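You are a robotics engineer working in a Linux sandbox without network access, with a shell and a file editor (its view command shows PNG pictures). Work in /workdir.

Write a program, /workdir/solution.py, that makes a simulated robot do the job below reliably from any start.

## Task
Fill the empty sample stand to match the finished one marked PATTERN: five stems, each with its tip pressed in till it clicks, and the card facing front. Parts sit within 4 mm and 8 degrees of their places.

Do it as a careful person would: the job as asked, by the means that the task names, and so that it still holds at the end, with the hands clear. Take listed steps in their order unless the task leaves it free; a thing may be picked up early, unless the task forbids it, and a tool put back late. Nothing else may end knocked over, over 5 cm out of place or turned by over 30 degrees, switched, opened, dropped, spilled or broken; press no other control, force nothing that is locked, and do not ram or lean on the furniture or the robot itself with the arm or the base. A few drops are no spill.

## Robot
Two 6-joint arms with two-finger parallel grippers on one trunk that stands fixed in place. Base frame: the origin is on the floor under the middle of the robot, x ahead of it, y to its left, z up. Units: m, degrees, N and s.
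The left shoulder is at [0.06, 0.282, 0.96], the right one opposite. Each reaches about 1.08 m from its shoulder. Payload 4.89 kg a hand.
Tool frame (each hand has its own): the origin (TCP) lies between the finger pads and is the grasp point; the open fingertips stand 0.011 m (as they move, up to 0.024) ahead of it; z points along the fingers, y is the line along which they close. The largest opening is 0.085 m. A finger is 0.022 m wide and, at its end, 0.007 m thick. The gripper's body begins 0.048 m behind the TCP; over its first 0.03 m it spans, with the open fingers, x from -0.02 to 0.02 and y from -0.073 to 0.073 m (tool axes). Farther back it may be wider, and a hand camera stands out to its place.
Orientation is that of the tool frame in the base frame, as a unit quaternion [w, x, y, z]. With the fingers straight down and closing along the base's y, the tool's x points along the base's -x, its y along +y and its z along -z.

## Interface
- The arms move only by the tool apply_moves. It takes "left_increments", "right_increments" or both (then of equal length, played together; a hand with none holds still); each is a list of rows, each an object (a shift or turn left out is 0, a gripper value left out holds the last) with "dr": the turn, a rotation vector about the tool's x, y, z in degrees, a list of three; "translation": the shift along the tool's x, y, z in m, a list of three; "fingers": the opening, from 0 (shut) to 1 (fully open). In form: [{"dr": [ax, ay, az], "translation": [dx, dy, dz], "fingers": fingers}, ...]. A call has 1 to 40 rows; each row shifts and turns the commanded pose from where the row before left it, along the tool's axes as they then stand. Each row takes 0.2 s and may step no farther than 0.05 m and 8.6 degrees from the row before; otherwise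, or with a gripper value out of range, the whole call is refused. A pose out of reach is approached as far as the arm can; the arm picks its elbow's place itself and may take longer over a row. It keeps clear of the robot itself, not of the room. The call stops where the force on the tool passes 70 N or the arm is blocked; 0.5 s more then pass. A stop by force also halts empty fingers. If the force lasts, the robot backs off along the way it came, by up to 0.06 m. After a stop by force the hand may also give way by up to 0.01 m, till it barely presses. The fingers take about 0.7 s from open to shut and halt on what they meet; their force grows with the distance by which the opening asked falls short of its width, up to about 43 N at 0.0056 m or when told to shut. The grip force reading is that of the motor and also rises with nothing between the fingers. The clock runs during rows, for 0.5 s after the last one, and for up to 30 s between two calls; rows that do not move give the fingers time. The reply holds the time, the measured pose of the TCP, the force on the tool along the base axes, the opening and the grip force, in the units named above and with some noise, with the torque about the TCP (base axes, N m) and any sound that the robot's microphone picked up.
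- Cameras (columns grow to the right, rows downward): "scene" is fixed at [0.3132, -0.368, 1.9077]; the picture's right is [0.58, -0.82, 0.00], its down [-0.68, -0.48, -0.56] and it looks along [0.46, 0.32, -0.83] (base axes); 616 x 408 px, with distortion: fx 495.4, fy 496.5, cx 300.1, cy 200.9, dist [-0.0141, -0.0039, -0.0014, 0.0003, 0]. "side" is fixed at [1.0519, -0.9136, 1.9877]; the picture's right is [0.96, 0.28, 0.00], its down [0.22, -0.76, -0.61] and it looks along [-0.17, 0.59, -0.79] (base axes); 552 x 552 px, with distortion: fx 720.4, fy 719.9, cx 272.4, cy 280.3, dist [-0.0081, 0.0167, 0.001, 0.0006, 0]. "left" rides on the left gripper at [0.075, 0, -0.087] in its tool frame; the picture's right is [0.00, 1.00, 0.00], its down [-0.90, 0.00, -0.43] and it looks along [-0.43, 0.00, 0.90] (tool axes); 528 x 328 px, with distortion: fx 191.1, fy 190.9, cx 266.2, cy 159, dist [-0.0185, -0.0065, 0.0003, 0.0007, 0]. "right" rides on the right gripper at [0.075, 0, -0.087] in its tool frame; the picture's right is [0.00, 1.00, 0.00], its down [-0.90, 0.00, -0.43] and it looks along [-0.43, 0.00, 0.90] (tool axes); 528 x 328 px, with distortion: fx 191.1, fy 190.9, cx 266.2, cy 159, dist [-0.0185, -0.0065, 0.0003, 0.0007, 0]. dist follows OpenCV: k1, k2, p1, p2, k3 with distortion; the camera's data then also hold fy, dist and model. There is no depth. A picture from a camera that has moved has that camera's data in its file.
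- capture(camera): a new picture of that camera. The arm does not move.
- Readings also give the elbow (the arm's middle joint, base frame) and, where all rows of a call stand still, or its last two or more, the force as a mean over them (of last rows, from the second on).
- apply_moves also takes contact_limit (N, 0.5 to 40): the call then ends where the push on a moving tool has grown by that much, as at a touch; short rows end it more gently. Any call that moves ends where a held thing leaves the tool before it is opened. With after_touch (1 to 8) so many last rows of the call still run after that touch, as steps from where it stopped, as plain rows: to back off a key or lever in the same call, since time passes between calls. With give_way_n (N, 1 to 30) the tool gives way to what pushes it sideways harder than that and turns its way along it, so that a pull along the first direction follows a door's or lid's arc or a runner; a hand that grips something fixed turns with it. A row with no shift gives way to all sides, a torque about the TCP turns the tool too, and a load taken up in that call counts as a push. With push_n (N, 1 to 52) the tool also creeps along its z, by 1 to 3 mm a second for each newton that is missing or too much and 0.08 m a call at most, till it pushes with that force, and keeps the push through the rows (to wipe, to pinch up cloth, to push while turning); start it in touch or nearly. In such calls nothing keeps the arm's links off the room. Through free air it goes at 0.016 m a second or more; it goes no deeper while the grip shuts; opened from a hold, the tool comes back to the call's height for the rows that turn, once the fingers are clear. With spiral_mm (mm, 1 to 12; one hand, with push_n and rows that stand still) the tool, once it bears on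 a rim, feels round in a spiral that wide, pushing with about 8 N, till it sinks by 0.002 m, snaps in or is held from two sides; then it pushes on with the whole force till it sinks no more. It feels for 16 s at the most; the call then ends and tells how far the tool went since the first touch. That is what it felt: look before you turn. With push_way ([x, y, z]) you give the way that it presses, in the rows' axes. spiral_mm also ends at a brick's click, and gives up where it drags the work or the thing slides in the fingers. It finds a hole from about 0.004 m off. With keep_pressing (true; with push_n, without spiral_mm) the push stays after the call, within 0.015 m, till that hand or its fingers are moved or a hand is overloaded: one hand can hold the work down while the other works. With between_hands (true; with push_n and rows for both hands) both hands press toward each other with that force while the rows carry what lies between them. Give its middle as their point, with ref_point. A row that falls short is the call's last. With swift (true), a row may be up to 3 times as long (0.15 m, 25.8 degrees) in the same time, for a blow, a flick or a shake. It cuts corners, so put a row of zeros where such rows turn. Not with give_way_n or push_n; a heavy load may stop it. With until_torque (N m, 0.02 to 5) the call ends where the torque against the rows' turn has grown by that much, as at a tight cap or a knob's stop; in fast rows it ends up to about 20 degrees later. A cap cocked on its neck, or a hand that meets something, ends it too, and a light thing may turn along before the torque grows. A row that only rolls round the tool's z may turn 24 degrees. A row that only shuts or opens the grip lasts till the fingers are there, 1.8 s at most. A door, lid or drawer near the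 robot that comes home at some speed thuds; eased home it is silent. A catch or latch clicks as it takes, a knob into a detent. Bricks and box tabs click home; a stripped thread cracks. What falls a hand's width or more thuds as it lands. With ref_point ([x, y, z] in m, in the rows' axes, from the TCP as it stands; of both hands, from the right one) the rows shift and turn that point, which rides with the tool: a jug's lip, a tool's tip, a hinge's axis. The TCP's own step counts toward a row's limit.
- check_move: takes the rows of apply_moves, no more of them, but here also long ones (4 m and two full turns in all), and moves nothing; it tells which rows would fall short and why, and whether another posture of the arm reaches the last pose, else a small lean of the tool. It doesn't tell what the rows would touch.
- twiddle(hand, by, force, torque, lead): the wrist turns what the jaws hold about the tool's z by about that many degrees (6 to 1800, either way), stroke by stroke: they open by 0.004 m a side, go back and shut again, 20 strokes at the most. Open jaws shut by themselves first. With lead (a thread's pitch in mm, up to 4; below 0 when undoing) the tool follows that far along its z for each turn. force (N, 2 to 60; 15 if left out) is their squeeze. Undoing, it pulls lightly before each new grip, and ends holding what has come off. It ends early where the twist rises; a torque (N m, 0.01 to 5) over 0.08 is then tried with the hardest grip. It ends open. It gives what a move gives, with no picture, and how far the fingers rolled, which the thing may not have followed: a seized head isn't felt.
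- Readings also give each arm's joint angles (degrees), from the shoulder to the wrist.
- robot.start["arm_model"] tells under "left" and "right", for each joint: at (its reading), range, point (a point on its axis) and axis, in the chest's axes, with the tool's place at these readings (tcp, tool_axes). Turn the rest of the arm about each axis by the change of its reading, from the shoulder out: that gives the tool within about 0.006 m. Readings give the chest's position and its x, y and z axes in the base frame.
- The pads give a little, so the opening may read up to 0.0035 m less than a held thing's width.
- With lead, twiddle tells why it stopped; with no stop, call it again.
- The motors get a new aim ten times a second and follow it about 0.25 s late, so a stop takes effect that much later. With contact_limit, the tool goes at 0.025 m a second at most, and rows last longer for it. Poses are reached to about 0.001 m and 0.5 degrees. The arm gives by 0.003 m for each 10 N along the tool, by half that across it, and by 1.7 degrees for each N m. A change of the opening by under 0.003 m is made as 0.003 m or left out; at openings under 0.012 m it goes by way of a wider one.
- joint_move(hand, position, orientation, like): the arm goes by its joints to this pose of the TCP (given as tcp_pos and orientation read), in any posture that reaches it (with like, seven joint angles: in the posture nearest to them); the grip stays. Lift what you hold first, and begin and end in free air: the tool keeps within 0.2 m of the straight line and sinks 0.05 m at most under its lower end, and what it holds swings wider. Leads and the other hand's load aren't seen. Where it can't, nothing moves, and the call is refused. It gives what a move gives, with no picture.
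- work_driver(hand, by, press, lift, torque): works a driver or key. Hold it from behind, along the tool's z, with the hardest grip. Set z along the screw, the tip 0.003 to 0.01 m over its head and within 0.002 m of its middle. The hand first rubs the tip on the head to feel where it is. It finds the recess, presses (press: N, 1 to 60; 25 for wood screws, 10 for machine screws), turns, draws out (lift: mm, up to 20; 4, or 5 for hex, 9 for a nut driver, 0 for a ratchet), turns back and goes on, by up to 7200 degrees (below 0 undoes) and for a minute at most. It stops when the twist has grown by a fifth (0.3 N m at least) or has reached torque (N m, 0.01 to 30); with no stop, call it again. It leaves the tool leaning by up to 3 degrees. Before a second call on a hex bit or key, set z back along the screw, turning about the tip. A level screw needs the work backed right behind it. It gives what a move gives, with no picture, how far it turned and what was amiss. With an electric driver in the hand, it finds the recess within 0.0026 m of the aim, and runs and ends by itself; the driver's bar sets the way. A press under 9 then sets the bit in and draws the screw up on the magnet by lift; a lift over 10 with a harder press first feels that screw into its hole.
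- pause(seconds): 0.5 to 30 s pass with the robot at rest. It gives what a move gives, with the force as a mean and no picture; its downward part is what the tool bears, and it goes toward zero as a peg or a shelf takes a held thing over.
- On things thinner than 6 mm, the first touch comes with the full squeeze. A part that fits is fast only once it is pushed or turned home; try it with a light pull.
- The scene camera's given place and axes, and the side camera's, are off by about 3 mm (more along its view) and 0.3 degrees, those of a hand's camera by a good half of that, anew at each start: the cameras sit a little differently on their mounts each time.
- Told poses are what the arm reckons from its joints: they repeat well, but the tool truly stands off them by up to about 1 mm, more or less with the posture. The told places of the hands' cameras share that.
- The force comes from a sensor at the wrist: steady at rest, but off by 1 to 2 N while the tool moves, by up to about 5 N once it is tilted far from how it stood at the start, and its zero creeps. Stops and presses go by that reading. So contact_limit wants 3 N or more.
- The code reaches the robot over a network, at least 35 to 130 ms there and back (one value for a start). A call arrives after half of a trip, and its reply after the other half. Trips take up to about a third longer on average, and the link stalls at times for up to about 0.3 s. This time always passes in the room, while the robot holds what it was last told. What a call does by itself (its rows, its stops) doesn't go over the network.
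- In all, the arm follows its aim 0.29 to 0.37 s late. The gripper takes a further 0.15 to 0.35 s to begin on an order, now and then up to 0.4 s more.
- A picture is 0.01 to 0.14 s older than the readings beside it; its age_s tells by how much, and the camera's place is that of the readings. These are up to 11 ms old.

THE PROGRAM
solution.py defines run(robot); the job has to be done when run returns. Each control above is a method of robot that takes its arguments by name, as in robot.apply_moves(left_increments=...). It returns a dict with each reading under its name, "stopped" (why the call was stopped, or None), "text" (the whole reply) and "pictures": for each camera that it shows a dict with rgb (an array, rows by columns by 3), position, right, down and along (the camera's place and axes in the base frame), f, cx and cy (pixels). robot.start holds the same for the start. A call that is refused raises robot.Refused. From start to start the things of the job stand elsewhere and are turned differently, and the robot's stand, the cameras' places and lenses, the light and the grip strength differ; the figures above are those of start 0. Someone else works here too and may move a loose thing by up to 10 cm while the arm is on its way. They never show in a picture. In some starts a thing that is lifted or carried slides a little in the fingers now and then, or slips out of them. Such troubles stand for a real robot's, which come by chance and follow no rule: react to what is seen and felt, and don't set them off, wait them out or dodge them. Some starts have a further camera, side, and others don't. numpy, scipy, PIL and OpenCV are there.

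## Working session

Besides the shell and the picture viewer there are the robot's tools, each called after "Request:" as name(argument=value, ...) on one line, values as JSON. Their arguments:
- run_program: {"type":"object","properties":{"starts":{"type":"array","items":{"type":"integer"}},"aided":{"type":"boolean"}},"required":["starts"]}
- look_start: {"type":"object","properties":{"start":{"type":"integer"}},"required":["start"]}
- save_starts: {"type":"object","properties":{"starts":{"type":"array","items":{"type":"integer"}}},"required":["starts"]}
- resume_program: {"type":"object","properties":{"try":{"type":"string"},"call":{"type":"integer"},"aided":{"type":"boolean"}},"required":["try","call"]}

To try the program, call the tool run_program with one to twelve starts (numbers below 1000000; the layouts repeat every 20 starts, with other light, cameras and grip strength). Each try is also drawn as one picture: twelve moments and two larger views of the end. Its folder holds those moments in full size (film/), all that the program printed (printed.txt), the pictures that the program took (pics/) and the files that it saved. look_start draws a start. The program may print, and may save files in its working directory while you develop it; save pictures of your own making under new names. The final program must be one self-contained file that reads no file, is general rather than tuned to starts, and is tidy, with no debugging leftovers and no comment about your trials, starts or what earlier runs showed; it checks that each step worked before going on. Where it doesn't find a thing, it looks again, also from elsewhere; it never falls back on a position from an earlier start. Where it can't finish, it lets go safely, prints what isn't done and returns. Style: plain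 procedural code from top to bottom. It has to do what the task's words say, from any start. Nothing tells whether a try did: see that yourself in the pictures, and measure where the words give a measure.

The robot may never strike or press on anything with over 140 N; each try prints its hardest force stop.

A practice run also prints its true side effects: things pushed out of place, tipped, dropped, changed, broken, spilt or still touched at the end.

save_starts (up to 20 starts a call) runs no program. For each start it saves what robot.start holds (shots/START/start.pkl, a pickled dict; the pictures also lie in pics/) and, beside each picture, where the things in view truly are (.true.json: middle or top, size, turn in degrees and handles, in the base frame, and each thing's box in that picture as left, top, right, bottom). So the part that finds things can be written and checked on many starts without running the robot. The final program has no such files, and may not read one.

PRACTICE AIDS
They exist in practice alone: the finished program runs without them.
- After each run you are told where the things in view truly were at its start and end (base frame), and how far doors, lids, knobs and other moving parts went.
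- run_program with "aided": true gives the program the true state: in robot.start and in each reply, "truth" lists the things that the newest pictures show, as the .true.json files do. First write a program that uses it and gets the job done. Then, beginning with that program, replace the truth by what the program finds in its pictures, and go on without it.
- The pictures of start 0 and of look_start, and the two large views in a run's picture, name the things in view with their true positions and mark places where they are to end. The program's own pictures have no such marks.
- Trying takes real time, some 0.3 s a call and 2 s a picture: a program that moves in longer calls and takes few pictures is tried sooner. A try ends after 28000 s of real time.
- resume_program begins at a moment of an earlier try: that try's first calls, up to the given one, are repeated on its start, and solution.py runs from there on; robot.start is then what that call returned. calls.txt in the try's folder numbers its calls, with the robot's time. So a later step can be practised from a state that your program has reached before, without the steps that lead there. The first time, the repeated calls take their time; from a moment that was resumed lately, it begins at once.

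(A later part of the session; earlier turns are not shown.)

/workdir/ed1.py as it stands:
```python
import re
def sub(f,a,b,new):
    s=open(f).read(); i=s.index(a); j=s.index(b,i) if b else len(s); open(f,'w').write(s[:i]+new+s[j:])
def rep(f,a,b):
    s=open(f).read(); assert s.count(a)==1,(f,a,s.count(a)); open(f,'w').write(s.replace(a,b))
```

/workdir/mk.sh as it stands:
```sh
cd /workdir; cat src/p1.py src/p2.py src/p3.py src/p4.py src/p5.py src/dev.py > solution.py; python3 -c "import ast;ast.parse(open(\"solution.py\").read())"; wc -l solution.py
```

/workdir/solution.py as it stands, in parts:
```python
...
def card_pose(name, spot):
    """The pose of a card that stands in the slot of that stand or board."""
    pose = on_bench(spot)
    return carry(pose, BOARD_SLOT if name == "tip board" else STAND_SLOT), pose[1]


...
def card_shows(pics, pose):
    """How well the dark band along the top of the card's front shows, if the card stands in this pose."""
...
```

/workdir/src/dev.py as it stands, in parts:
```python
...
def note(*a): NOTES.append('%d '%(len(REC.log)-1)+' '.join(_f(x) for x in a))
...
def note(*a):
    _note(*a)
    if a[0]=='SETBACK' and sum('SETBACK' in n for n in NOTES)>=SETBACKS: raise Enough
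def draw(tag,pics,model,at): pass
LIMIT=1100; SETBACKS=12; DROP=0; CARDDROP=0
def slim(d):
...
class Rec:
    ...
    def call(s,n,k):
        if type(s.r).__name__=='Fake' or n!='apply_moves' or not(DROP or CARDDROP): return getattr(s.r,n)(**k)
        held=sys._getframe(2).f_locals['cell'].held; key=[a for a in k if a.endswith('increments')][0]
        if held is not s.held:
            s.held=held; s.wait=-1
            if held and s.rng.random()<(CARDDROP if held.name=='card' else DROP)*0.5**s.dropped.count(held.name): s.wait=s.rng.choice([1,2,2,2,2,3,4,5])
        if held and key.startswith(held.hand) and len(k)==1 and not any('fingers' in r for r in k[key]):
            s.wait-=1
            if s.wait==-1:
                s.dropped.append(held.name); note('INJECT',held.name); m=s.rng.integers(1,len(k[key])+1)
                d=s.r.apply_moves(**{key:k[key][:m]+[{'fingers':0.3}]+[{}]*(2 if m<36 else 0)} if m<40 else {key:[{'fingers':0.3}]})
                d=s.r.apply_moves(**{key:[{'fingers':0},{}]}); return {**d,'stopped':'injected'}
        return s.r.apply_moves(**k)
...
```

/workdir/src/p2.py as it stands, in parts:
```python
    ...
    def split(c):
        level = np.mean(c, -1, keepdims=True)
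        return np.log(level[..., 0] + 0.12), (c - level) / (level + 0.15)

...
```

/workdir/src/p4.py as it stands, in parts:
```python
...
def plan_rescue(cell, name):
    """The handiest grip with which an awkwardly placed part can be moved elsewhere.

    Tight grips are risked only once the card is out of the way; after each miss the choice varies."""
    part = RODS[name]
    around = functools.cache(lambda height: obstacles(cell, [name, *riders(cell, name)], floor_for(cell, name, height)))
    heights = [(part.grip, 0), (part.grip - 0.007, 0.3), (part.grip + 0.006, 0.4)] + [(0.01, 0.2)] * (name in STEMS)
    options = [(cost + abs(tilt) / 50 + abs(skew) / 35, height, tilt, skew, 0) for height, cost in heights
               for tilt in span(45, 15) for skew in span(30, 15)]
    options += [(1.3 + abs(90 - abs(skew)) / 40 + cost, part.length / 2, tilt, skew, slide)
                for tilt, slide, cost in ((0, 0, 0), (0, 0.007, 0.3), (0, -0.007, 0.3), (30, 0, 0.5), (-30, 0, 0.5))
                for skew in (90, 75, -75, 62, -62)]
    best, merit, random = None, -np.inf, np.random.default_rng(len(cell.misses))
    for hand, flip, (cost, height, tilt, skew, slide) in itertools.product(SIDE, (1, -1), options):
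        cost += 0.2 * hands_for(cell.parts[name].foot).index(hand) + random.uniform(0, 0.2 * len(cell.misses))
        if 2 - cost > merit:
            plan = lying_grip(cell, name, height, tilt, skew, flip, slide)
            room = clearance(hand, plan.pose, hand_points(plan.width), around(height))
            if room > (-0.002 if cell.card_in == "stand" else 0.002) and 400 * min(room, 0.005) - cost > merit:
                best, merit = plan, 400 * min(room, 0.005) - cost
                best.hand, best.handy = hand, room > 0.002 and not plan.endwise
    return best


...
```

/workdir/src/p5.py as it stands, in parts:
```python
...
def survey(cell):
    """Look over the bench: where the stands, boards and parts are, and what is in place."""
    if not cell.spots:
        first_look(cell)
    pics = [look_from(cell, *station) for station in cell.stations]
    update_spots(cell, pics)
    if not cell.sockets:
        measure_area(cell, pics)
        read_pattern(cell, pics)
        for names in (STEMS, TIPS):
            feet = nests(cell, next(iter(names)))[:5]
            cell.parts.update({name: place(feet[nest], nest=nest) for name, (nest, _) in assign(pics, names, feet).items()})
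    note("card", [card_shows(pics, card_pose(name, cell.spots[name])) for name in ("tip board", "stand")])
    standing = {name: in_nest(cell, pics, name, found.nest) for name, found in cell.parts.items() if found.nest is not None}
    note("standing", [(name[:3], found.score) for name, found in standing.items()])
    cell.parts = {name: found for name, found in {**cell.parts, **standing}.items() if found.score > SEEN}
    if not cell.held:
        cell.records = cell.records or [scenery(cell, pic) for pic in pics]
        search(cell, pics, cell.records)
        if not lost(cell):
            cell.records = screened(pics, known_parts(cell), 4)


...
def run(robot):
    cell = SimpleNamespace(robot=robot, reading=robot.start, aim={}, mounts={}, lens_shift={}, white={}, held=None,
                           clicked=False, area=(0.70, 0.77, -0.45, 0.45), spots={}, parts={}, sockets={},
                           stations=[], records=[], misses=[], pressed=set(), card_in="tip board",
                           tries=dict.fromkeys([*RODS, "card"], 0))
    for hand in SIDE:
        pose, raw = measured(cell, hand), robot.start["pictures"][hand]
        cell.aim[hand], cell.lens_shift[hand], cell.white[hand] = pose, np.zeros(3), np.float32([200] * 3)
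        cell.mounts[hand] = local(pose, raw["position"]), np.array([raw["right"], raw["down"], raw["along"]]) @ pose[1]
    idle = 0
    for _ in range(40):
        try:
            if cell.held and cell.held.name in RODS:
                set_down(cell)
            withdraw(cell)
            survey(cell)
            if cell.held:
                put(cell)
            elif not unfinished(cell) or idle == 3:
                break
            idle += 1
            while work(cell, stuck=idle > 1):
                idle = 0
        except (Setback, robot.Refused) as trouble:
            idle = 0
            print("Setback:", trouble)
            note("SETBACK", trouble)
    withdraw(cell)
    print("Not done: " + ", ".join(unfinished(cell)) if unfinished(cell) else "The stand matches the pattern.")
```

Request:
run_program(starts=[202,206,207], aided=true)

```text
start 202: the program ran to its end; ended at 2136 s after 900 calls; force stops 0; side effects: none; picture: runs/032_start202/film.png
truly, at the start (base frame, m): empty sample stand middle [0.699, -0.033, 0.765], turned -85.0 degrees; header card middle [0.706, -0.28, 0.808], turned -90.0 degrees; pink sample stem middle [0.553, 0.172, 0.784], turned -88.0 degrees; white sample stem middle [0.548, 0.311, 0.784], turned -88.0 degrees; blue sample stem middle [0.554, 0.126, 0.784], turned -88.0 degrees; gold sample stem middle [0.549, 0.264, 0.784], turned -88.0 degrees; green sample stem middle [0.551, 0.218, 0.784], turned -88.0 degrees; mascara brush middle [0.517, -0.076, 0.754], turned -149.0 degrees; silicone tip middle [0.631, -0.364, 0.773], turned -90.0 degrees; large flocked tip middle [0.631, -0.322, 0.774], turned -90.0 degrees; steel ball tip middle [0.631, -0.28, 0.771], turned -90.0 degrees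; lip brush middle [0.686, -0.463, 0.754], turned -78.0 degrees; stem board middle [0.551, 0.218, 0.756], turned -88.0 degrees; tip board middle [0.666, -0.28, 0.765], turned -90.0 degrees; pattern stand middle [0.69, 0.247, 0.803], turned -90.0 degrees; finished wand middle [0.847, -0.231, 0.763], turned 88.0 degrees
truly, at the end (base frame, m): empty sample stand middle [0.699, -0.033, 0.765], turned -85.0 degrees; header card middle [0.706, -0.28, 0.808], turned -90.0 degrees; pink sample stem middle [0.553, 0.172, 0.784], turned -88.0 degrees; white sample stem middle [0.548, 0.311, 0.784], turned -88.0 degrees; blue sample stem middle [0.554, 0.126, 0.784], turned -88.0 degrees; gold sample stem middle [0.549, 0.264, 0.784], turned -88.0 degrees; green sample stem middle [0.551, 0.218, 0.784], turned -88.0 degrees; mascara brush middle [0.573, -0.11, 0.754], turned -126.0 degrees; silicone tip middle [0.575, -0.449, 0.756], turned 26.0 degrees; large flocked tip middle [0.631, -0.322, 0.774], turned -90.0 degrees; steel ball tip middle [0.672, -0.448, 0.754], turned -115.0 degrees; lip brush middle [0.572, -0.029, 0.754], turned -134.0 degrees; tip board middle [0.666, -0.28, 0.765], turned -90.0 degrees; reject tray middle [0.85, -0.5, 0.767], turned -2.0 degrees; finished wand middle [0.847, -0.297, 0.763], turned 96.0 degrees; bent wand middle [0.886, -0.497, 0.762], turned -105.0 degrees
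truly, parts that move: right press trigger slides from 0 (shut) to 3 (open) mm: -0 at the start, -0 to -0 on the way, -0 at the end; staking pin slides from 0 (shut) to 6 (open) mm: -0 at the start, -0 to -0 on the way, -0 at the end

start 206: the program ran to its end; ended at 2201 s after 900 calls; force stops 0; side effects: head silicone is still touched; picture: runs/032_start206/film.png
truly, at the start (base frame, m): empty sample stand middle [0.862, 0.038, 0.765], turned -97.0 degrees; header card middle [0.906, -0.23, 0.808], turned -90.0 degrees; pink sample stem middle [0.781, 0.249, 0.784], turned -90.0 degrees; white sample stem middle [0.781, 0.387, 0.784], turned -90.0 degrees; blue sample stem middle [0.781, 0.202, 0.784], turned -90.0 degrees; gold sample stem middle [0.781, 0.341, 0.784], turned -90.0 degrees; green sample stem middle [0.781, 0.295, 0.784], turned -90.0 degrees; mascara brush middle [0.749, -0.29, 0.754], turned -149.0 degrees; silicone tip middle [0.831, -0.314, 0.773], turned -90.0 degrees; large flocked tip middle [0.831, -0.272, 0.774], turned -90.0 degrees; steel ball tip middle [0.831, -0.23, 0.771], turned -90.0 degrees; lip brush middle [0.749, -0.139, 0.754], turned 114.0 degrees; stem board middle [0.781, 0.295, 0.756], turned -90.0 degrees; pattern stand middle [0.895, 0.337, 0.803], turned -99.0 degrees
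truly, at the end (base frame, m): empty sample stand middle [0.862, 0.038, 0.765], turned -97.0 degrees; header card middle [0.906, -0.23, 0.808], turned -90.0 degrees; pink sample stem middle [0.781, 0.249, 0.784], turned -90.0 degrees; white sample stem middle [0.781, 0.387, 0.784], turned -90.0 degrees; blue sample stem middle [0.781, 0.202, 0.784], turned -90.0 degrees; gold sample stem middle [0.781, 0.341, 0.784], turned -90.0 degrees; green sample stem middle [0.781, 0.295, 0.784], turned -90.0 degrees; mascara brush middle [0.758, -0.042, 0.754], turned -144.0 degrees; silicone tip middle [0.753, -0.386, 0.756], turned -34.0 degrees; large flocked tip middle [0.758, 0.04, 0.755], turned 142.0 degrees; steel ball tip middle [0.756, 0.114, 0.754], turned -111.0 degrees; lip brush middle [0.757, -0.12, 0.754], turned 39.0 degrees; tip board middle [0.866, -0.23, 0.765], turned -90.0 degrees; reject tray middle [1.05, -0.45, 0.767], turned -2.0 degrees; finished wand middle [1.047, -0.247, 0.763], turned 96.0 degrees; finished wand middle [1.047, -0.214, 0.763], turned 92.0 degrees
truly, parts that move: right press trigger slides from 0 (shut) to 3 (open) mm: -0 at the start, -0 to -0 on the way, -0 at the end; staking pin slides from 0 (shut) to 6 (open) mm: -0 at the start, -0 to -0 on the way, -0 at the end

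start 207: the program ran to its end; ended at 2095 s after 900 calls; force stops 0; side effects: head mascara is still touched; picture: runs/032_start207/film.png
truly, at the start (base frame, m): empty sample stand middle [0.662, 0.104, 0.765], turned -90.0 degrees; header card middle [0.706, -0.18, 0.808], turned -90.0 degrees; pink sample stem middle [0.565, 0.296, 0.784], turned -90.0 degrees; white sample stem middle [0.565, 0.435, 0.784], turned -90.0 degrees; blue sample stem middle [0.565, 0.25, 0.784], turned -90.0 degrees; gold sample stem middle [0.565, 0.389, 0.784], turned -90.0 degrees; green sample stem middle [0.565, 0.342, 0.784], turned -90.0 degrees; mascara brush middle [0.607, -0.06, 0.754], turned 154.0 degrees; silicone tip middle [0.706, -0.372, 0.756], turned -125.0 degrees; large flocked tip middle [0.631, -0.222, 0.774], turned -90.0 degrees; steel ball tip middle [0.631, -0.18, 0.771], turned -90.0 degrees; lip brush middle [0.571, -0.291, 0.754], turned -88.0 degrees; stem board middle [0.565, 0.342, 0.756], turned -90.0 degrees; pattern stand middle [0.688, 0.367, 0.803], turned -81.0 degrees; tip board middle [0.666, -0.18, 0.765], turned -90.0 degrees; staking pin middle [0.835, 0.239, 0.796], slid to -0.0 (shut 0.0, open 0.006)
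truly, at the end (base frame, m): empty sample stand middle [0.662, 0.104, 0.765], turned -90.0 degrees; header card middle [0.706, -0.18, 0.808], turned -90.0 degrees; pink sample stem middle [0.565, 0.296, 0.784], turned -90.0 degrees; white sample stem middle [0.565, 0.435, 0.784], turned -90.0 degrees; blue sample stem middle [0.565, 0.25, 0.784], turned -90.0 degrees; gold sample stem middle [0.565, 0.389, 0.784], turned -90.0 degrees; green sample stem middle [0.565, 0.342, 0.784], turned -90.0 degrees; mascara brush middle [0.556, -0.088, 0.756], turned 132.0 degrees; silicone tip middle [0.556, 0.075, 0.756], turned -128.0 degrees; large flocked tip middle [0.557, 0.155, 0.755], turned 49.0 degrees; steel ball tip middle [0.559, -0.008, 0.754], turned -54.0 degrees; lip brush middle [0.557, -0.327, 0.754], turned 52.0 degrees; tip board middle [0.666, -0.18, 0.765], turned -90.0 degrees; finished wand middle [0.847, -0.131, 0.763], turned 88.0 degrees; finished wand middle [0.847, -0.164, 0.763], turned 92.0 degrees; finished wand middle [0.847, -0.197, 0.763], turned 96.0 degrees
truly, parts that move: staking pin slides from 0 (shut) to 6 (open) mm: -0 at the start, -0 to -0 on the way, -0 at the end; right press trigger slides from 0 (shut) to 3 (open) mm: -0 at the start, -0 to -0 on the way, -0 at the end
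```

```bash
cd /workdir; cat > t51.py <<'E'
import glob,collections,sys
R=collections.defaultdict(lambda:collections.defaultdict(list))
for f in sorted(glob.glob(f'runs/{sys.argv[1]}_start*/notes.txt')):
    cur=None
    for l in open(f):
        w=l.split()
        if len(w)<2: continue
        if w[1]=='TRY': cur=(w[2],int(w[3])); ws=[]; sh=''
        elif cur and w[1]=='pick': sh=('t' if w[-2]=='True' else 'n')
        elif cur and w[1]=='width': ws.append(float(w[2]))
        elif cur and w[1]=='lift': ws.append(float(w[3]))
        elif cur and w[1] in('CARRIED','FAILED'):
            if w[1]=='CARRIED': ws.append(float(w[5]))
            R[cur[1]][cur[0]].append(('' if w[1]=='CARRIED' else 'X')+sh+'%d'%ws[0]+('>%d'%ws[-1] if abs(ws[-1]-ws[0])>1.5 else '')+('@%d'%len(ws) if w[1]=='FAILED' else '')); cur=None
for k in sorted(R): print(k,'  '.join(n+':'+','.join(R[k][n]) for n in sorted(R[k])))
E
python3 t51.py 032; grep -h FAILED runs/032*/notes.txt | cut -d' ' -f3- | sort | uniq -c
```

```text
-1 flo:n9,n9  lip:t8,n9,n8  mas:n9,n9,n7  sil:n10,n10,n10  ste:n12,n11,n12
0 flo:n32,n32  lip:n35,n36,n35  mas:n36,n36  sil:n9  ste:n20>11,n20,n14>11
1 flo:t32,t32  lip:t35,t36,t36  mas:t36,t36  sil:t27,t28  ste:t20,n25,t26
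2 flo:t30,Xt0@1  lip:t34,t34,t34  mas:t34,t35  sil:t26,t26,Xt0@1  ste:t11,t25
3 flo:t9,Xt0@1  lip:t8,t8,t8  mas:Xt0@1,Xt0@1  sil:t9,t10  ste:t11,t11,t11
4 flo:t32,t32  lip:t36,t36,t36  mas:t36,t36  sil:t27,t10  ste:t11,t20,t20
5 flo:n32,t32  lip:t36,t35,t35  mas:t36,t36  sil:t9,t28  ste:t11,t20>11,t14>11
6 flo:n9,n9  lip:n8,n8,n8  mas:n10,n9  sil:n9,n10,n10  ste:n11,n11,n12
7 flo:t9,t26  lip:Xt0@1,t6,t7  mas:Xt0@1,t2  sil:t10,t10  ste:t20,t19,t11
      1 flo 2 the fingers did not get hold of the flocked tip
      1 flo 3 the fingers did not get hold of the flocked tip
      1 lip 7 the fingers did not get hold of the lip brush
      2 mas 3 the fingers did not get hold of the mascara brush
      1 mas 7 the fingers did not get hold of the mascara brush
      1 sil 2 the fingers did not get hold of the silicone tip
      1 sil 2 the silicone tip slipped out of the fingers
```

```bash
cd /workdir; cat > e46.py <<'E'
from ed1 import *
f='src/p4.py'
sub(f,'    options = [(cost + abs(tilt) / 50','    best, merit','''    options = [(cost + abs(tilt) / 50 + abs(skew) / 40, height, tilt, skew, 0) for height, cost in heights
               for tilt in span(45, 15) for skew in span(45, 15)]
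    options += [(1.5 + abs(tilt) / 60 + 40 * abs(slide), part.length / 2, tilt, 90, slide)
                for tilt in span(30, 15) for slide in span(0.007, 0.0035)]
''')
f='src/p5.py'
sub(f,'    note("card", [card','    standing = {','''    shows = {name: card_shows(pics, card_pose(name, cell.spots[name])) for name in ("tip board", "stand")}
    note("card", list(shows.values()))
    cell.card_in = max(shows, key=shows.get) if max(shows.values()) > 0.08 and not cell.held else None
''')
rep('src/dev.py','[1,2,2,2,2,3,4,5]','[1,3,4,4,4,4,4,5,6,7]')
rep('src/dev.py','CARDDROP=0','CARDDROP=1')
E
python3 e46.py; sh mk.sh; sed -i 's/or idle == 3/or idle == 1 and not cell.card_in or idle == 3/' solution.py
```

```text
2027 solution.py
```

Request:
run_program(starts=[188,189,190,191,192,193,194,195,196,197], aided=true)

```text
start 188: the program ran to its end; ended at 899 s after 448 calls; force stops 0; side effects: none; picture: runs/033_start188/film.png
truly, at the start (base frame, m): empty sample stand middle [0.855, 0.007, 0.765], turned -85.0 degrees; header card middle [0.854, -0.232, 0.808], turned -89.0 degrees; pink sample stem middle [0.717, 0.243, 0.784], turned -91.0 degrees; white sample stem middle [0.718, 0.381, 0.784], turned -91.0 degrees; blue sample stem middle [0.716, 0.197, 0.784], turned -91.0 degrees; gold sample stem middle [0.717, 0.335, 0.784], turned -91.0 degrees; green sample stem middle [0.717, 0.289, 0.784], turned -91.0 degrees; mascara brush middle [0.743, -0.296, 0.754], turned -157.0 degrees; silicone tip middle [0.781, -0.318, 0.773], turned -89.0 degrees; large flocked tip middle [0.78, -0.276, 0.774], turned -89.0 degrees; steel ball tip middle [0.779, -0.234, 0.771], turned -89.0 degrees; lip brush middle [0.89, -0.178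, 0.754], turned -118.0 degrees; tip board middle [0.814, -0.233, 0.765], turned -89.0 degrees; stem board middle [0.717, 0.289, 0.756], turned -91.0 degrees; pattern stand middle [0.838, 0.284, 0.803], turned -99.0 degrees; finished wand middle [0.997, -0.214, 0.763], turned 92.0 degrees
truly, at the end (base frame, m): empty sample stand middle [0.855, 0.007, 0.765], turned -84.0 degrees; header card middle [0.675, -0.243, 0.757], turned -124.0 degrees; pink sample stem middle [0.834, 0.089, 0.785], turned -130.0 degrees; white sample stem middle [0.838, 0.047, 0.785], turned -100.0 degrees; blue sample stem middle [0.842, 0.005, 0.785], turned -100.0 degrees; gold sample stem middle [0.845, -0.036, 0.785], turned -100.0 degrees; green sample stem middle [0.85, -0.079, 0.785], turned -100.0 degrees; mascara brush middle [0.834, 0.089, 0.824], turned 30.0 degrees; silicone tip middle [0.838, 0.047, 0.821], turned -39.0 degrees; large flocked tip middle [0.842, 0.005, 0.822], turned -38.0 degrees; steel ball tip middle [0.845, -0.036, 0.819], turned -38.0 degrees; lip brush middle [0.85, -0.078, 0.824], turned 143.0 degrees; tip tray middle [0.745, 0.669, 0.757], turned 0.0 degrees; stem board middle [0.717, 0.289, 0.756], turned -91.0 degrees
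truly, parts that move: right press trigger slides from 0 (shut) to 3 (open) mm: -0 at the start, -0 to -0 on the way, -0 at the end; staking pin slides from 0 (shut) to 6 (open) mm: -0 at the start, -0 to -0 on the way, -0 at the end
Setback: the mascara brush is no longer where it was
Setback: the card has turned too far in the fingers
Setback: the card slipped out of the fingers
Not done: card

start 189: the program ran to its end; ended at 973 s after 499 calls; force stops 0; side effects: none; picture: runs/033_start189/film.png
truly, at the start (base frame, m): empty sample stand middle [0.763, -0.012, 0.765], turned -83.0 degrees; header card middle [0.806, -0.28, 0.808], turned -90.0 degrees; pink sample stem middle [0.666, 0.195, 0.784], turned -79.0 degrees; white sample stem middle [0.639, 0.331, 0.784], turned -79.0 degrees; blue sample stem middle [0.675, 0.149, 0.784], turned -79.0 degrees; gold sample stem middle [0.648, 0.285, 0.784], turned -79.0 degrees; green sample stem middle [0.657, 0.24, 0.784], turned -79.0 degrees; mascara brush middle [0.655, 0.011, 0.754], turned 132.0 degrees; silicone tip middle [0.694, -0.44, 0.756], turned 35.0 degrees; large flocked tip middle [0.668, -0.385, 0.755], turned -144.0 degrees; steel ball tip middle [0.731, -0.28, 0.771], turned -90.0 degrees; lip brush middle [0.653, -0.317, 0.754], turned -146.0 degrees; tip board middle [0.766, -0.28, 0.765], turned -90.0 degrees; stem board middle [0.657, 0.24, 0.756], turned -79.0 degrees; pattern stand middle [0.787, 0.283, 0.803], turned -95.0 degrees; finished wand middle [0.947, -0.231, 0.763], turned 88.0 degrees
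truly, at the end (base frame, m): empty sample stand middle [0.761, -0.012, 0.765], turned -83.0 degrees; header card middle [0.785, -0.009, 0.813], turned -83.0 degrees; pink sample stem middle [0.737, 0.069, 0.785], turned -117.0 degrees; white sample stem middle [0.742, 0.027, 0.785], turned -86.0 degrees; blue sample stem middle [0.747, -0.014, 0.785], turned -86.0 degrees; gold sample stem middle [0.753, -0.056, 0.785], turned -87.0 degrees; green sample stem middle [0.758, -0.098, 0.785], turned -95.0 degrees; mascara brush middle [0.737, 0.069, 0.824], turned -151.0 degrees; silicone tip middle [0.742, 0.027, 0.821], turned -161.0 degrees; large flocked tip middle [0.747, -0.014, 0.822], turned -152.0 degrees; steel ball tip middle [0.753, -0.056, 0.819], turned -38.0 degrees; lip brush middle [0.758, -0.098, 0.824], turned -60.0 degrees; tip tray middle [0.695, 0.619, 0.757], turned 0.0 degrees; flocked tip middle [0.738, 0.608, 0.757], turned -75.0 degrees; mobile phone middle [0.7, 0.7, 0.754], turned -87.0 degrees; stem board middle [0.657, 0.24, 0.756], turned -79.0 degrees
truly, parts that move: right press trigger slides from 0 (shut) to 3 (open) mm: -0 at the start, -0 to -0 on the way, -0 at the end; staking pin slides from 0 (shut) to 6 (open) mm: -0 at the start, -0 to -0 on the way, -0 at the end
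Setback: the card slipped out of the fingers
The stand matches the pattern.

start 190: the program ran to its end; ended at 1177 s after 555 calls; force stops 0; side effects: none; picture: runs/033_start190/film.png
truly, at the start (base frame, m): empty sample stand middle [0.699, -0.056, 0.765], turned -87.0 degrees; header card middle [0.757, -0.348, 0.808], turned -86.0 degrees; pink sample stem middle [0.617, 0.146, 0.784], turned -88.0 degrees; white sample stem middle [0.612, 0.284, 0.784], turned -88.0 degrees; blue sample stem middle [0.618, 0.1, 0.784], turned -88.0 degrees; gold sample stem middle [0.613, 0.238, 0.784], turned -88.0 degrees; green sample stem middle [0.615, 0.192, 0.784], turned -88.0 degrees; mascara brush middle [0.776, -0.12, 0.754], turned -123.0 degrees; silicone tip middle [0.709, -0.483, 0.756], turned -6.0 degrees; large flocked tip middle [0.685, -0.395, 0.774], turned -86.0 degrees; steel ball tip middle [0.682, -0.353, 0.771], turned -86.0 degrees; lip brush middle [0.769, -0.196, 0.754], turned -176.0 degrees; stem board middle [0.615, 0.192, 0.756], turned -88.0 degrees; pattern stand middle [0.739, 0.226, 0.803], turned -83.0 degrees; tip board middle [0.717, -0.351, 0.765], turned -86.0 degrees; right press trigger middle [0.848, 0.023, 0.785], slid to -0.0 (shut 0.0, open 0.003)
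truly, at the end (base frame, m): empty sample stand middle [0.7, -0.054, 0.765], turned -87.0 degrees; header card middle [0.722, -0.052, 0.813], turned -87.0 degrees; pink sample stem middle [0.682, 0.029, 0.785], turned -8.0 degrees; white sample stem middle [0.684, -0.013, 0.785], turned -102.0 degrees; blue sample stem middle [0.686, -0.055, 0.785], turned 121.0 degrees; gold sample stem middle [0.689, -0.097, 0.785], turned -104.0 degrees; green sample stem middle [0.691, -0.139, 0.785], turned -100.0 degrees; mascara brush middle [0.682, 0.029, 0.824], turned -158.0 degrees; silicone tip middle [0.684, -0.013, 0.821], turned 161.0 degrees; large flocked tip middle [0.686, -0.055, 0.822], turned -38.0 degrees; steel ball tip middle [0.689, -0.097, 0.819], turned -38.0 degrees; lip brush middle [0.691, -0.139, 0.824], turned -153.0 degrees; flocked tip middle [0.613, 0.579, 0.757], turned -67.0 degrees; tip tray middle [0.645, 0.569, 0.757], turned 0.0 degrees; flocked tip middle [0.645, 0.588, 0.757], turned 109.0 degrees; flocked tip middle [0.669, 0.58, 0.757], turned 152.0 degrees
truly, parts that move: right press trigger slides from 0 (shut) to 3 (open) mm: -0 at the start, -0 to -0 on the way, -0 at the end; staking pin slides from 0 (shut) to 6 (open) mm: -0 at the start, -0 to -0 on the way, -0 at the end
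Setback: the pink stem slipped out of the fingers
Setback: the pink stem slipped out of the fingers
Setback: the blue stem slipped out of the fingers
Setback: the card slipped out of the fingers
Setback: the card slipped out of the fingers
The stand matches the pattern.

start 191: the program ran to its end; ended at 1071 s after 482 calls; force stops 0; side effects: none; picture: runs/033_start191/film.png
truly, at the start (base frame, m): empty sample stand middle [0.884, 0.022, 0.765], turned -76.0 degrees; header card middle [0.899, -0.241, 0.808], turned -87.0 degrees; pink sample stem middle [0.761, 0.255, 0.784], turned -78.0 degrees; white sample stem middle [0.733, 0.391, 0.784], turned -78.0 degrees; blue sample stem middle [0.77, 0.21, 0.784], turned -78.0 degrees; gold sample stem middle [0.742, 0.345, 0.784], turned -78.0 degrees; green sample stem middle [0.751, 0.3, 0.784], turned -78.0 degrees; mascara brush middle [0.879, -0.45, 0.754], turned -137.0 degrees; silicone tip middle [0.828, -0.329, 0.773], turned -87.0 degrees; large flocked tip middle [0.826, -0.287, 0.774], turned -87.0 degrees; lip brush middle [0.754, -0.04, 0.754], turned -114.0 degrees; tip board middle [0.859, -0.243, 0.765], turned -87.0 degrees; stem board middle [0.751, 0.3, 0.756], turned -78.0 degrees; pattern stand middle [0.903, 0.331, 0.803], turned -85.0 degrees; finished wand middle [1.047, -0.247, 0.763], turned 96.0 degrees; finished wand middle [1.047, -0.214, 0.763], turned 92.0 degrees
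truly, at the end (base frame, m): empty sample stand middle [0.884, 0.022, 0.765], turned -77.0 degrees; header card middle [0.938, -0.237, 0.784], turned -88.0 degrees; pink sample stem middle [0.851, 0.101, 0.785], turned -107.0 degrees; white sample stem middle [0.86, 0.06, 0.785], turned -79.0 degrees; blue sample stem middle [0.87, 0.019, 0.785], turned -78.0 degrees; gold sample stem middle [0.88, -0.022, 0.785], turned -78.0 degrees; green sample stem middle [0.889, -0.063, 0.785], turned -77.0 degrees; mascara brush middle [0.85, 0.1, 0.824], turned -133.0 degrees; silicone tip middle [0.86, 0.06, 0.821], turned -1.0 degrees; large flocked tip middle [0.87, 0.019, 0.822], turned -28.0 degrees; steel ball tip middle [0.88, -0.022, 0.819], turned -28.0 degrees; lip brush middle [0.889, -0.063, 0.824], turned -121.0 degrees; stem board middle [0.751, 0.301, 0.756], turned -78.0 degrees
truly, parts that move: right press trigger slides from 0 (shut) to 3 (open) mm: -0 at the start, -0 to -0 on the way, -0 at the end; staking pin slides from 0 (shut) to 6 (open) mm: -0 at the start, -0 to -0 on the way, -0 at the end; right press air lever turns from 90 (shut) to 0 (open) degrees: 0 at the start, 0 to 0 on the way, 0 at the end
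Setback: the card slipped out of the fingers
Not done: card

start 192: the program ran to its end; ended at 2350 s after 1101 calls; force stops 0; side effects: none; picture: runs/033_start192/film.png
truly, at the start (base frame, m): empty sample stand middle [0.768, -0.098, 0.765], turned -97.0 degrees; header card middle [0.801, -0.341, 0.808], turned -83.0 degrees; pink sample stem middle [0.64, 0.172, 0.784], turned -113.0 degrees; white sample stem middle [0.695, 0.299, 0.784], turned -113.0 degrees; blue sample stem middle [0.622, 0.13, 0.784], turned -113.0 degrees; gold sample stem middle [0.677, 0.257, 0.784], turned -113.0 degrees; green sample stem middle [0.659, 0.214, 0.784], turned -113.0 degrees; mascara brush middle [0.704, 0.073, 0.754], turned 113.0 degrees; silicone tip middle [0.737, -0.434, 0.773], turned -83.0 degrees; large flocked tip middle [0.732, -0.392, 0.774], turned -83.0 degrees; steel ball tip middle [0.727, -0.35, 0.771], turned -83.0 degrees; lip brush middle [0.671, -0.101, 0.754], turned -127.0 degrees; tip board middle [0.761, -0.346, 0.765], turned -83.0 degrees; stem board middle [0.659, 0.214, 0.756], turned -113.0 degrees; pattern stand middle [0.809, 0.176, 0.803], turned -91.0 degrees; finished wand middle [0.947, -0.281, 0.763], turned 88.0 degrees
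truly, at the end (base frame, m): empty sample stand middle [0.768, -0.097, 0.765], turned -98.0 degrees; header card middle [0.787, -0.1, 0.813], turned -98.0 degrees; pink sample stem middle [0.765, -0.011, 0.785], turned -166.0 degrees; white sample stem middle [0.76, -0.053, 0.785], turned -137.0 degrees; blue sample stem middle [0.622, 0.13, 0.784], turned -113.0 degrees; gold sample stem middle [0.749, -0.136, 0.785], turned -166.0 degrees; green sample stem middle [0.743, -0.178, 0.785], turned -136.0 degrees; mascara brush middle [0.765, -0.011, 0.824], turned 152.0 degrees; silicone tip middle [0.76, -0.053, 0.821], turned -64.0 degrees; large flocked tip middle [0.732, -0.392, 0.774], turned -83.0 degrees; steel ball tip middle [0.749, -0.136, 0.819], turned -44.0 degrees; lip brush middle [0.743, -0.178, 0.824], turned 170.0 degrees; reject tray middle [0.95, -0.55, 0.767], turned -2.0 degrees; bent wand middle [0.986, -0.547, 0.762], turned -105.0 degrees; tip board middle [0.761, -0.346, 0.765], turned -83.0 degrees; tip tray middle [0.695, 0.569, 0.757], turned 0.0 degrees
truly, parts that move: right press trigger slides from 0 (shut) to 3 (open) mm: -0 at the start, -0 to -0 on the way, -0 at the end; staking pin slides from 0 (shut) to 6 (open) mm: -0 at the start, -0 to -0 on the way, -0 at the end; right press air lever turns from 90 (shut) to 0 (open) degrees: 0 at the start, 0 to 0 on the way, 0 at the end; middle press air lever turns from 90 (shut) to 0 (open) degrees: 0 at the start, 0 to 0 on the way, 0 at the end; kitchen scale tare button slides from 0 (shut) to 2 (open) mm: -0 at the start, -0 to -0 on the way, -0 at the end
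Setback: the right hand fell short of its goal
Setback: the right hand fell short of its goal
Setback: the fingers did not get hold of the steel ball tip
Setback: the right hand's move was cut short: injected
Setback: the card would not go in
Setback: the card would not go in
Setback: the card would not go in
Setback: the fingers did not get hold of the blue stem

start 193: the program ran to its end; ended at 1266 s after 573 calls; force stops 0; side effects: none; picture: runs/033_start193/film.png
truly, at the start (base frame, m): empty sample stand middle [0.803, -0.083, 0.765], turned -79.0 degrees; header card middle [0.806, -0.38, 0.808], turned -90.0 degrees; pink sample stem middle [0.667, 0.096, 0.784], turned -93.0 degrees; white sample stem middle [0.675, 0.234, 0.784], turned -93.0 degrees; blue sample stem middle [0.665, 0.05, 0.784], turned -93.0 degrees; gold sample stem middle [0.672, 0.188, 0.784], turned -93.0 degrees; green sample stem middle [0.67, 0.142, 0.784], turned -93.0 degrees; mascara brush middle [0.609, -0.273, 0.754], turned 154.0 degrees; silicone tip middle [0.646, -0.533, 0.756], turned -129.0 degrees; large flocked tip middle [0.731, -0.422, 0.774], turned -90.0 degrees; steel ball tip middle [0.731, -0.38, 0.771], turned -90.0 degrees; lip brush middle [0.698, -0.523, 0.754], turned -40.0 degrees; stem board middle [0.67, 0.142, 0.756], turned -93.0 degrees; tip board middle [0.766, -0.38, 0.765], turned -90.0 degrees; pattern stand middle [0.793, 0.171, 0.803], turned -99.0 degrees; finished wand middle [0.947, -0.331, 0.763], turned 88.0 degrees
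truly, at the end (base frame, m): empty sample stand middle [0.802, -0.082, 0.765], turned -80.0 degrees; header card middle [0.801, -0.16, 0.811], turned -85.0 degrees; pink sample stem middle [0.775, -0.001, 0.785], turned -126.0 degrees; white sample stem middle [0.781, -0.042, 0.785], turned -98.0 degrees; blue sample stem middle [0.786, -0.085, 0.786], turned -95.0 degrees; gold sample stem middle [0.792, -0.126, 0.786], turned -95.0 degrees; green sample stem middle [0.798, -0.167, 0.786], turned -95.0 degrees; mascara brush middle [0.775, -0.001, 0.824], turned -150.0 degrees; silicone tip middle [0.781, -0.042, 0.821], turned -134.0 degrees; large flocked tip middle [0.782, -0.085, 0.823], turned -36.0 degrees; steel ball tip middle [0.786, -0.127, 0.82], turned -34.0 degrees; lip brush middle [0.791, -0.168, 0.824], turned -145.0 degrees; flocked tip middle [0.687, 0.503, 0.757], turned -111.0 degrees; tip tray middle [0.695, 0.519, 0.757], turned 0.0 degrees; mobile phone middle [0.7, 0.6, 0.754], turned -87.0 degrees; tip board middle [0.766, -0.38, 0.765], turned -90.0 degrees
truly, parts that move: right press trigger slides from 0 (shut) to 3 (open) mm: -0 at the start, -0 to -0 on the way, -0 at the end; staking pin slides from 0 (shut) to 6 (open) mm: -0 at the start, -0 to -0 on the way, -0 at the end
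Setback: the card slipped out of the fingers
Not done: gold stem, green stem, lip brush, card

start 194: the program ran to its end; ended at 775 s after 394 calls; force stops 0; side effects: none; picture: runs/033_start194/film.png
truly, at the start (base frame, m): empty sample stand middle [0.849, 0.088, 0.765], turned -78.0 degrees; header card middle [0.854, -0.173, 0.808], turned -99.0 degrees; pink sample stem middle [0.731, 0.299, 0.784], turned -90.0 degrees; white sample stem middle [0.731, 0.437, 0.784], turned -90.0 degrees; blue sample stem middle [0.731, 0.252, 0.784], turned -90.0 degrees; gold sample stem middle [0.731, 0.391, 0.784], turned -90.0 degrees; green sample stem middle [0.731, 0.345, 0.784], turned -90.0 degrees; mascara brush middle [0.694, -0.131, 0.754], turned 120.0 degrees; silicone tip middle [0.692, -0.326, 0.756], turned -19.0 degrees; large flocked tip middle [0.773, -0.202, 0.774], turned -99.0 degrees; steel ball tip middle [0.78, -0.161, 0.771], turned -99.0 degrees; lip brush middle [0.861, -0.343, 0.754], turned -120.0 degrees; stem board middle [0.731, 0.345, 0.756], turned -90.0 degrees; tip board middle [0.814, -0.167, 0.765], turned -99.0 degrees; pattern stand middle [0.852, 0.352, 0.803], turned -92.0 degrees
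truly, at the end (base frame, m): empty sample stand middle [0.849, 0.088, 0.765], turned -78.0 degrees; header card middle [0.87, 0.093, 0.813], turned -78.0 degrees; pink sample stem middle [0.818, 0.167, 0.785], turned -123.0 degrees; white sample stem middle [0.826, 0.126, 0.785], turned -93.0 degrees; blue sample stem middle [0.835, 0.084, 0.785], turned -93.0 degrees; gold sample stem middle [0.844, 0.043, 0.785], turned -93.0 degrees; green sample stem middle [0.852, 0.003, 0.785], turned -93.0 degrees; mascara brush middle [0.818, 0.167, 0.824], turned -102.0 degrees; silicone tip middle [0.826, 0.126, 0.821], turned -123.0 degrees; large flocked tip middle [0.835, 0.084, 0.822], turned -45.0 degrees; steel ball tip middle [0.844, 0.043, 0.819], turned -55.0 degrees; lip brush middle [0.853, 0.003, 0.824], turned -112.0 degrees; stem board middle [0.731, 0.346, 0.756], turned -90.0 degrees; tip tray middle [0.745, 0.719, 0.757], turned 0.0 degrees
truly, parts that move: right press trigger slides from 0 (shut) to 3 (open) mm: -0 at the start, -0 to -0 on the way, -0 at the end; staking pin slides from 0 (shut) to 6 (open) mm: -0 at the start, -0 to -0 on the way, -0 at the end
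Setback: the card slipped out of the fingers
The stand matches the pattern.

start 195: the program ran to its end; ended at 1022 s after 566 calls; force stops 0; side effects: none; picture: runs/033_start195/film.png
truly, at the start (base frame, m): empty sample stand middle [0.683, -0.082, 0.765], turned -100.0 degrees; header card middle [0.706, -0.33, 0.808], turned -90.0 degrees; pink sample stem middle [0.581, 0.149, 0.784], turned -90.0 degrees; white sample stem middle [0.581, 0.287, 0.784], turned -90.0 degrees; blue sample stem middle [0.581, 0.102, 0.784], turned -90.0 degrees; gold sample stem middle [0.581, 0.241, 0.784], turned -90.0 degrees; green sample stem middle [0.581, 0.195, 0.784], turned -90.0 degrees; mascara brush middle [0.509, -0.166, 0.754], turned 164.0 degrees; silicone tip middle [0.584, -0.5, 0.756], turned 88.0 degrees; large flocked tip middle [0.631, -0.372, 0.774], turned -90.0 degrees; steel ball tip middle [0.631, -0.33, 0.771], turned -90.0 degrees; lip brush middle [0.569, -0.349, 0.754], turned -154.0 degrees; stem board middle [0.581, 0.195, 0.756], turned -90.0 degrees; tip board middle [0.666, -0.33, 0.765], turned -90.0 degrees; pattern stand middle [0.673, 0.184, 0.803], turned -90.0 degrees; finished wand middle [0.847, -0.281, 0.763], turned 88.0 degrees
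truly, at the end (base frame, m): empty sample stand middle [0.683, -0.082, 0.765], turned -100.0 degrees; header card middle [0.705, -0.085, 0.813], turned -100.0 degrees; pink sample stem middle [0.684, 0.003, 0.785], turned -145.0 degrees; white sample stem middle [0.677, -0.039, 0.785], turned -115.0 degrees; blue sample stem middle [0.67, -0.08, 0.785], turned -115.0 degrees; gold sample stem middle [0.663, -0.122, 0.785], turned -115.0 degrees; green sample stem middle [0.656, -0.162, 0.785], turned -92.0 degrees; mascara brush middle [0.684, 0.003, 0.824], turned -126.0 degrees; silicone tip middle [0.677, -0.039, 0.821], turned -150.0 degrees; large flocked tip middle [0.67, -0.08, 0.822], turned -55.0 degrees; steel ball tip middle [0.663, -0.121, 0.819], turned -55.0 degrees; lip brush middle [0.655, -0.162, 0.824], turned -167.0 degrees; tip tray middle [0.595, 0.569, 0.757], turned 0.0 degrees; mobile phone middle [0.6, 0.65, 0.754], turned -87.0 degrees; tip board middle [0.666, -0.33, 0.765], turned -90.0 degrees; stem board middle [0.581, 0.195, 0.756], turned -90.0 degrees
truly, parts that move: right press trigger slides from 0 (shut) to 3 (open) mm: -0 at the start, -0 to -0 on the way, -0 at the end; staking pin slides from 0 (shut) to 6 (open) mm: -0 at the start, -0 to -0 on the way, -0 at the end
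Setback: the mascara brush would not go in
Setback: the card slipped out of the fingers
The stand matches the pattern.

start 196: the program ran to its end; ended at 1851 s after 1101 calls; force stops 0; side effects: none; picture: runs/033_start196/film.png
truly, at the start (base frame, m): empty sample stand middle [0.798, -0.066, 0.765], turned -72.0 degrees; header card middle [0.856, -0.33, 0.808], turned -90.0 degrees; pink sample stem middle [0.717, 0.143, 0.784], turned -74.0 degrees; white sample stem middle [0.679, 0.276, 0.784], turned -74.0 degrees; blue sample stem middle [0.73, 0.099, 0.784], turned -74.0 degrees; gold sample stem middle [0.692, 0.232, 0.784], turned -74.0 degrees; green sample stem middle [0.705, 0.187, 0.784], turned -74.0 degrees; mascara brush middle [0.667, -0.291, 0.754], turned 169.0 degrees; silicone tip middle [0.718, -0.471, 0.756], turned 75.0 degrees; large flocked tip middle [0.781, -0.372, 0.774], turned -90.0 degrees; steel ball tip middle [0.781, -0.33, 0.771], turned -90.0 degrees; lip brush middle [0.693, -0.142, 0.754], turned 88.0 degrees; tip board middle [0.816, -0.33, 0.765], turned -90.0 degrees; stem board middle [0.705, 0.187, 0.756], turned -74.0 degrees; finished wand middle [0.997, -0.281, 0.763], turned 88.0 degrees; finished wand middle [0.997, -0.314, 0.763], turned 92.0 degrees
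truly, at the end (base frame, m): empty sample stand middle [0.801, -0.068, 0.765], turned -72.0 degrees; header card middle [0.819, -0.061, 0.813], turned -72.0 degrees; pink sample stem middle [0.761, 0.007, 0.785], turned -98.0 degrees; white sample stem middle [0.775, -0.032, 0.785], turned -70.0 degrees; blue sample stem middle [0.788, -0.072, 0.785], turned -70.0 degrees; gold sample stem middle [0.801, -0.112, 0.785], turned -70.0 degrees; green sample stem middle [0.815, -0.152, 0.785], turned -70.0 degrees; mascara brush middle [0.761, 0.007, 0.824], turned -137.0 degrees; silicone tip middle [0.775, -0.032, 0.821], turned -129.0 degrees; large flocked tip middle [0.788, -0.072, 0.822], turned -27.0 degrees; steel ball tip middle [0.801, -0.112, 0.819], turned -27.0 degrees; lip brush middle [0.815, -0.152, 0.824], turned -92.0 degrees; pattern stand middle [0.84, 0.19, 0.803], turned -84.0 degrees; stem board middle [0.705, 0.187, 0.756], turned -74.0 degrees; staking pin middle [0.985, 0.089, 0.796], slid to -0.0 (shut 0.0, open 0.006); right press trigger middle [0.948, 0.023, 0.785], slid to -0.0 (shut 0.0, open 0.003)
truly, parts that move: right press trigger slides from 0 (shut) to 3 (open) mm: -0 at the start, -0 to -0 on the way, -0 at the end; staking pin slides from 0 (shut) to 6 (open) mm: -0 at the start, -0 to -0 on the way, -0 at the end
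Setback: the right hand's move was cut short: injected
Setback: the card would not go in
Setback: the card would not go in
Setback: the card would not go in
Setback: the card would not go in
Setback: the card would not go in
Setback: the card would not go in
Setback: the card would not go in
Setback: the card would not go in
Setback: the card would not go in

start 197: the program ran to its end; ended at 1487 s after 802 calls; force stops 0; side effects: none; picture: runs/033_start197/film.png
truly, at the start (base frame, m): empty sample stand middle [0.849, 0.047, 0.765], turned -77.0 degrees; header card middle [0.853, -0.234, 0.808], turned -87.0 degrees; pink sample stem middle [0.719, 0.252, 0.784], turned -88.0 degrees; white sample stem middle [0.714, 0.39, 0.784], turned -88.0 degrees; blue sample stem middle [0.721, 0.206, 0.784], turned -88.0 degrees; gold sample stem middle [0.716, 0.344, 0.784], turned -88.0 degrees; green sample stem middle [0.718, 0.298, 0.784], turned -88.0 degrees; mascara brush middle [0.724, 0.086, 0.754], turned -144.0 degrees; silicone tip middle [0.799, -0.361, 0.756], turned -86.0 degrees; large flocked tip middle [0.78, -0.28, 0.774], turned -87.0 degrees; steel ball tip middle [0.778, -0.238, 0.771], turned -87.0 degrees; lip brush middle [0.697, -0.227, 0.754], turned -151.0 degrees; stem board middle [0.718, 0.298, 0.756], turned -88.0 degrees; tip board middle [0.813, -0.236, 0.765], turned -87.0 degrees; pattern stand middle [0.854, 0.334, 0.803], turned -87.0 degrees
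truly, at the end (base frame, m): empty sample stand middle [0.85, 0.046, 0.765], turned -77.0 degrees; header card middle [0.721, 0.031, 0.751], turned -66.0 degrees; pink sample stem middle [0.818, 0.125, 0.785], turned -122.0 degrees; white sample stem middle [0.828, 0.084, 0.785], turned -62.0 degrees; blue sample stem middle [0.837, 0.042, 0.785], turned -70.0 degrees; gold sample stem middle [0.846, 0.002, 0.785], turned -90.0 degrees; green sample stem middle [0.855, -0.039, 0.785], turned -125.0 degrees; mascara brush middle [0.818, 0.125, 0.824], turned 124.0 degrees; silicone tip middle [0.828, 0.084, 0.821], turned -29.0 degrees; large flocked tip middle [0.837, 0.042, 0.822], turned -7.0 degrees; steel ball tip middle [0.846, 0.002, 0.819], turned -6.0 degrees; lip brush middle [0.855, -0.039, 0.824], turned -96.0 degrees; stem board middle [0.718, 0.298, 0.756], turned -88.0 degrees; tip tray middle [0.745, 0.669, 0.757], turned 0.0 degrees
truly, parts that move: right press trigger slides from 0 (shut) to 3 (open) mm: -0 at the start, -0 to -0 on the way, -0 at the end; staking pin slides from 0 (shut) to 6 (open) mm: -0 at the start, -0 to -0 on the way, -0 at the end
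Setback: the right hand's move was cut short: injected
Setback: the card has turned too far in the fingers
Setback: the card has turned too far in the fingers
Setback: the card has turned too far in the fingers
Setback: the card has turned too far in the fingers
Setback: the card has turned too far in the fingers
Setback: the card has turned too far in the fingers
Setback: the card slipped out of the fingers
Not done: card
```

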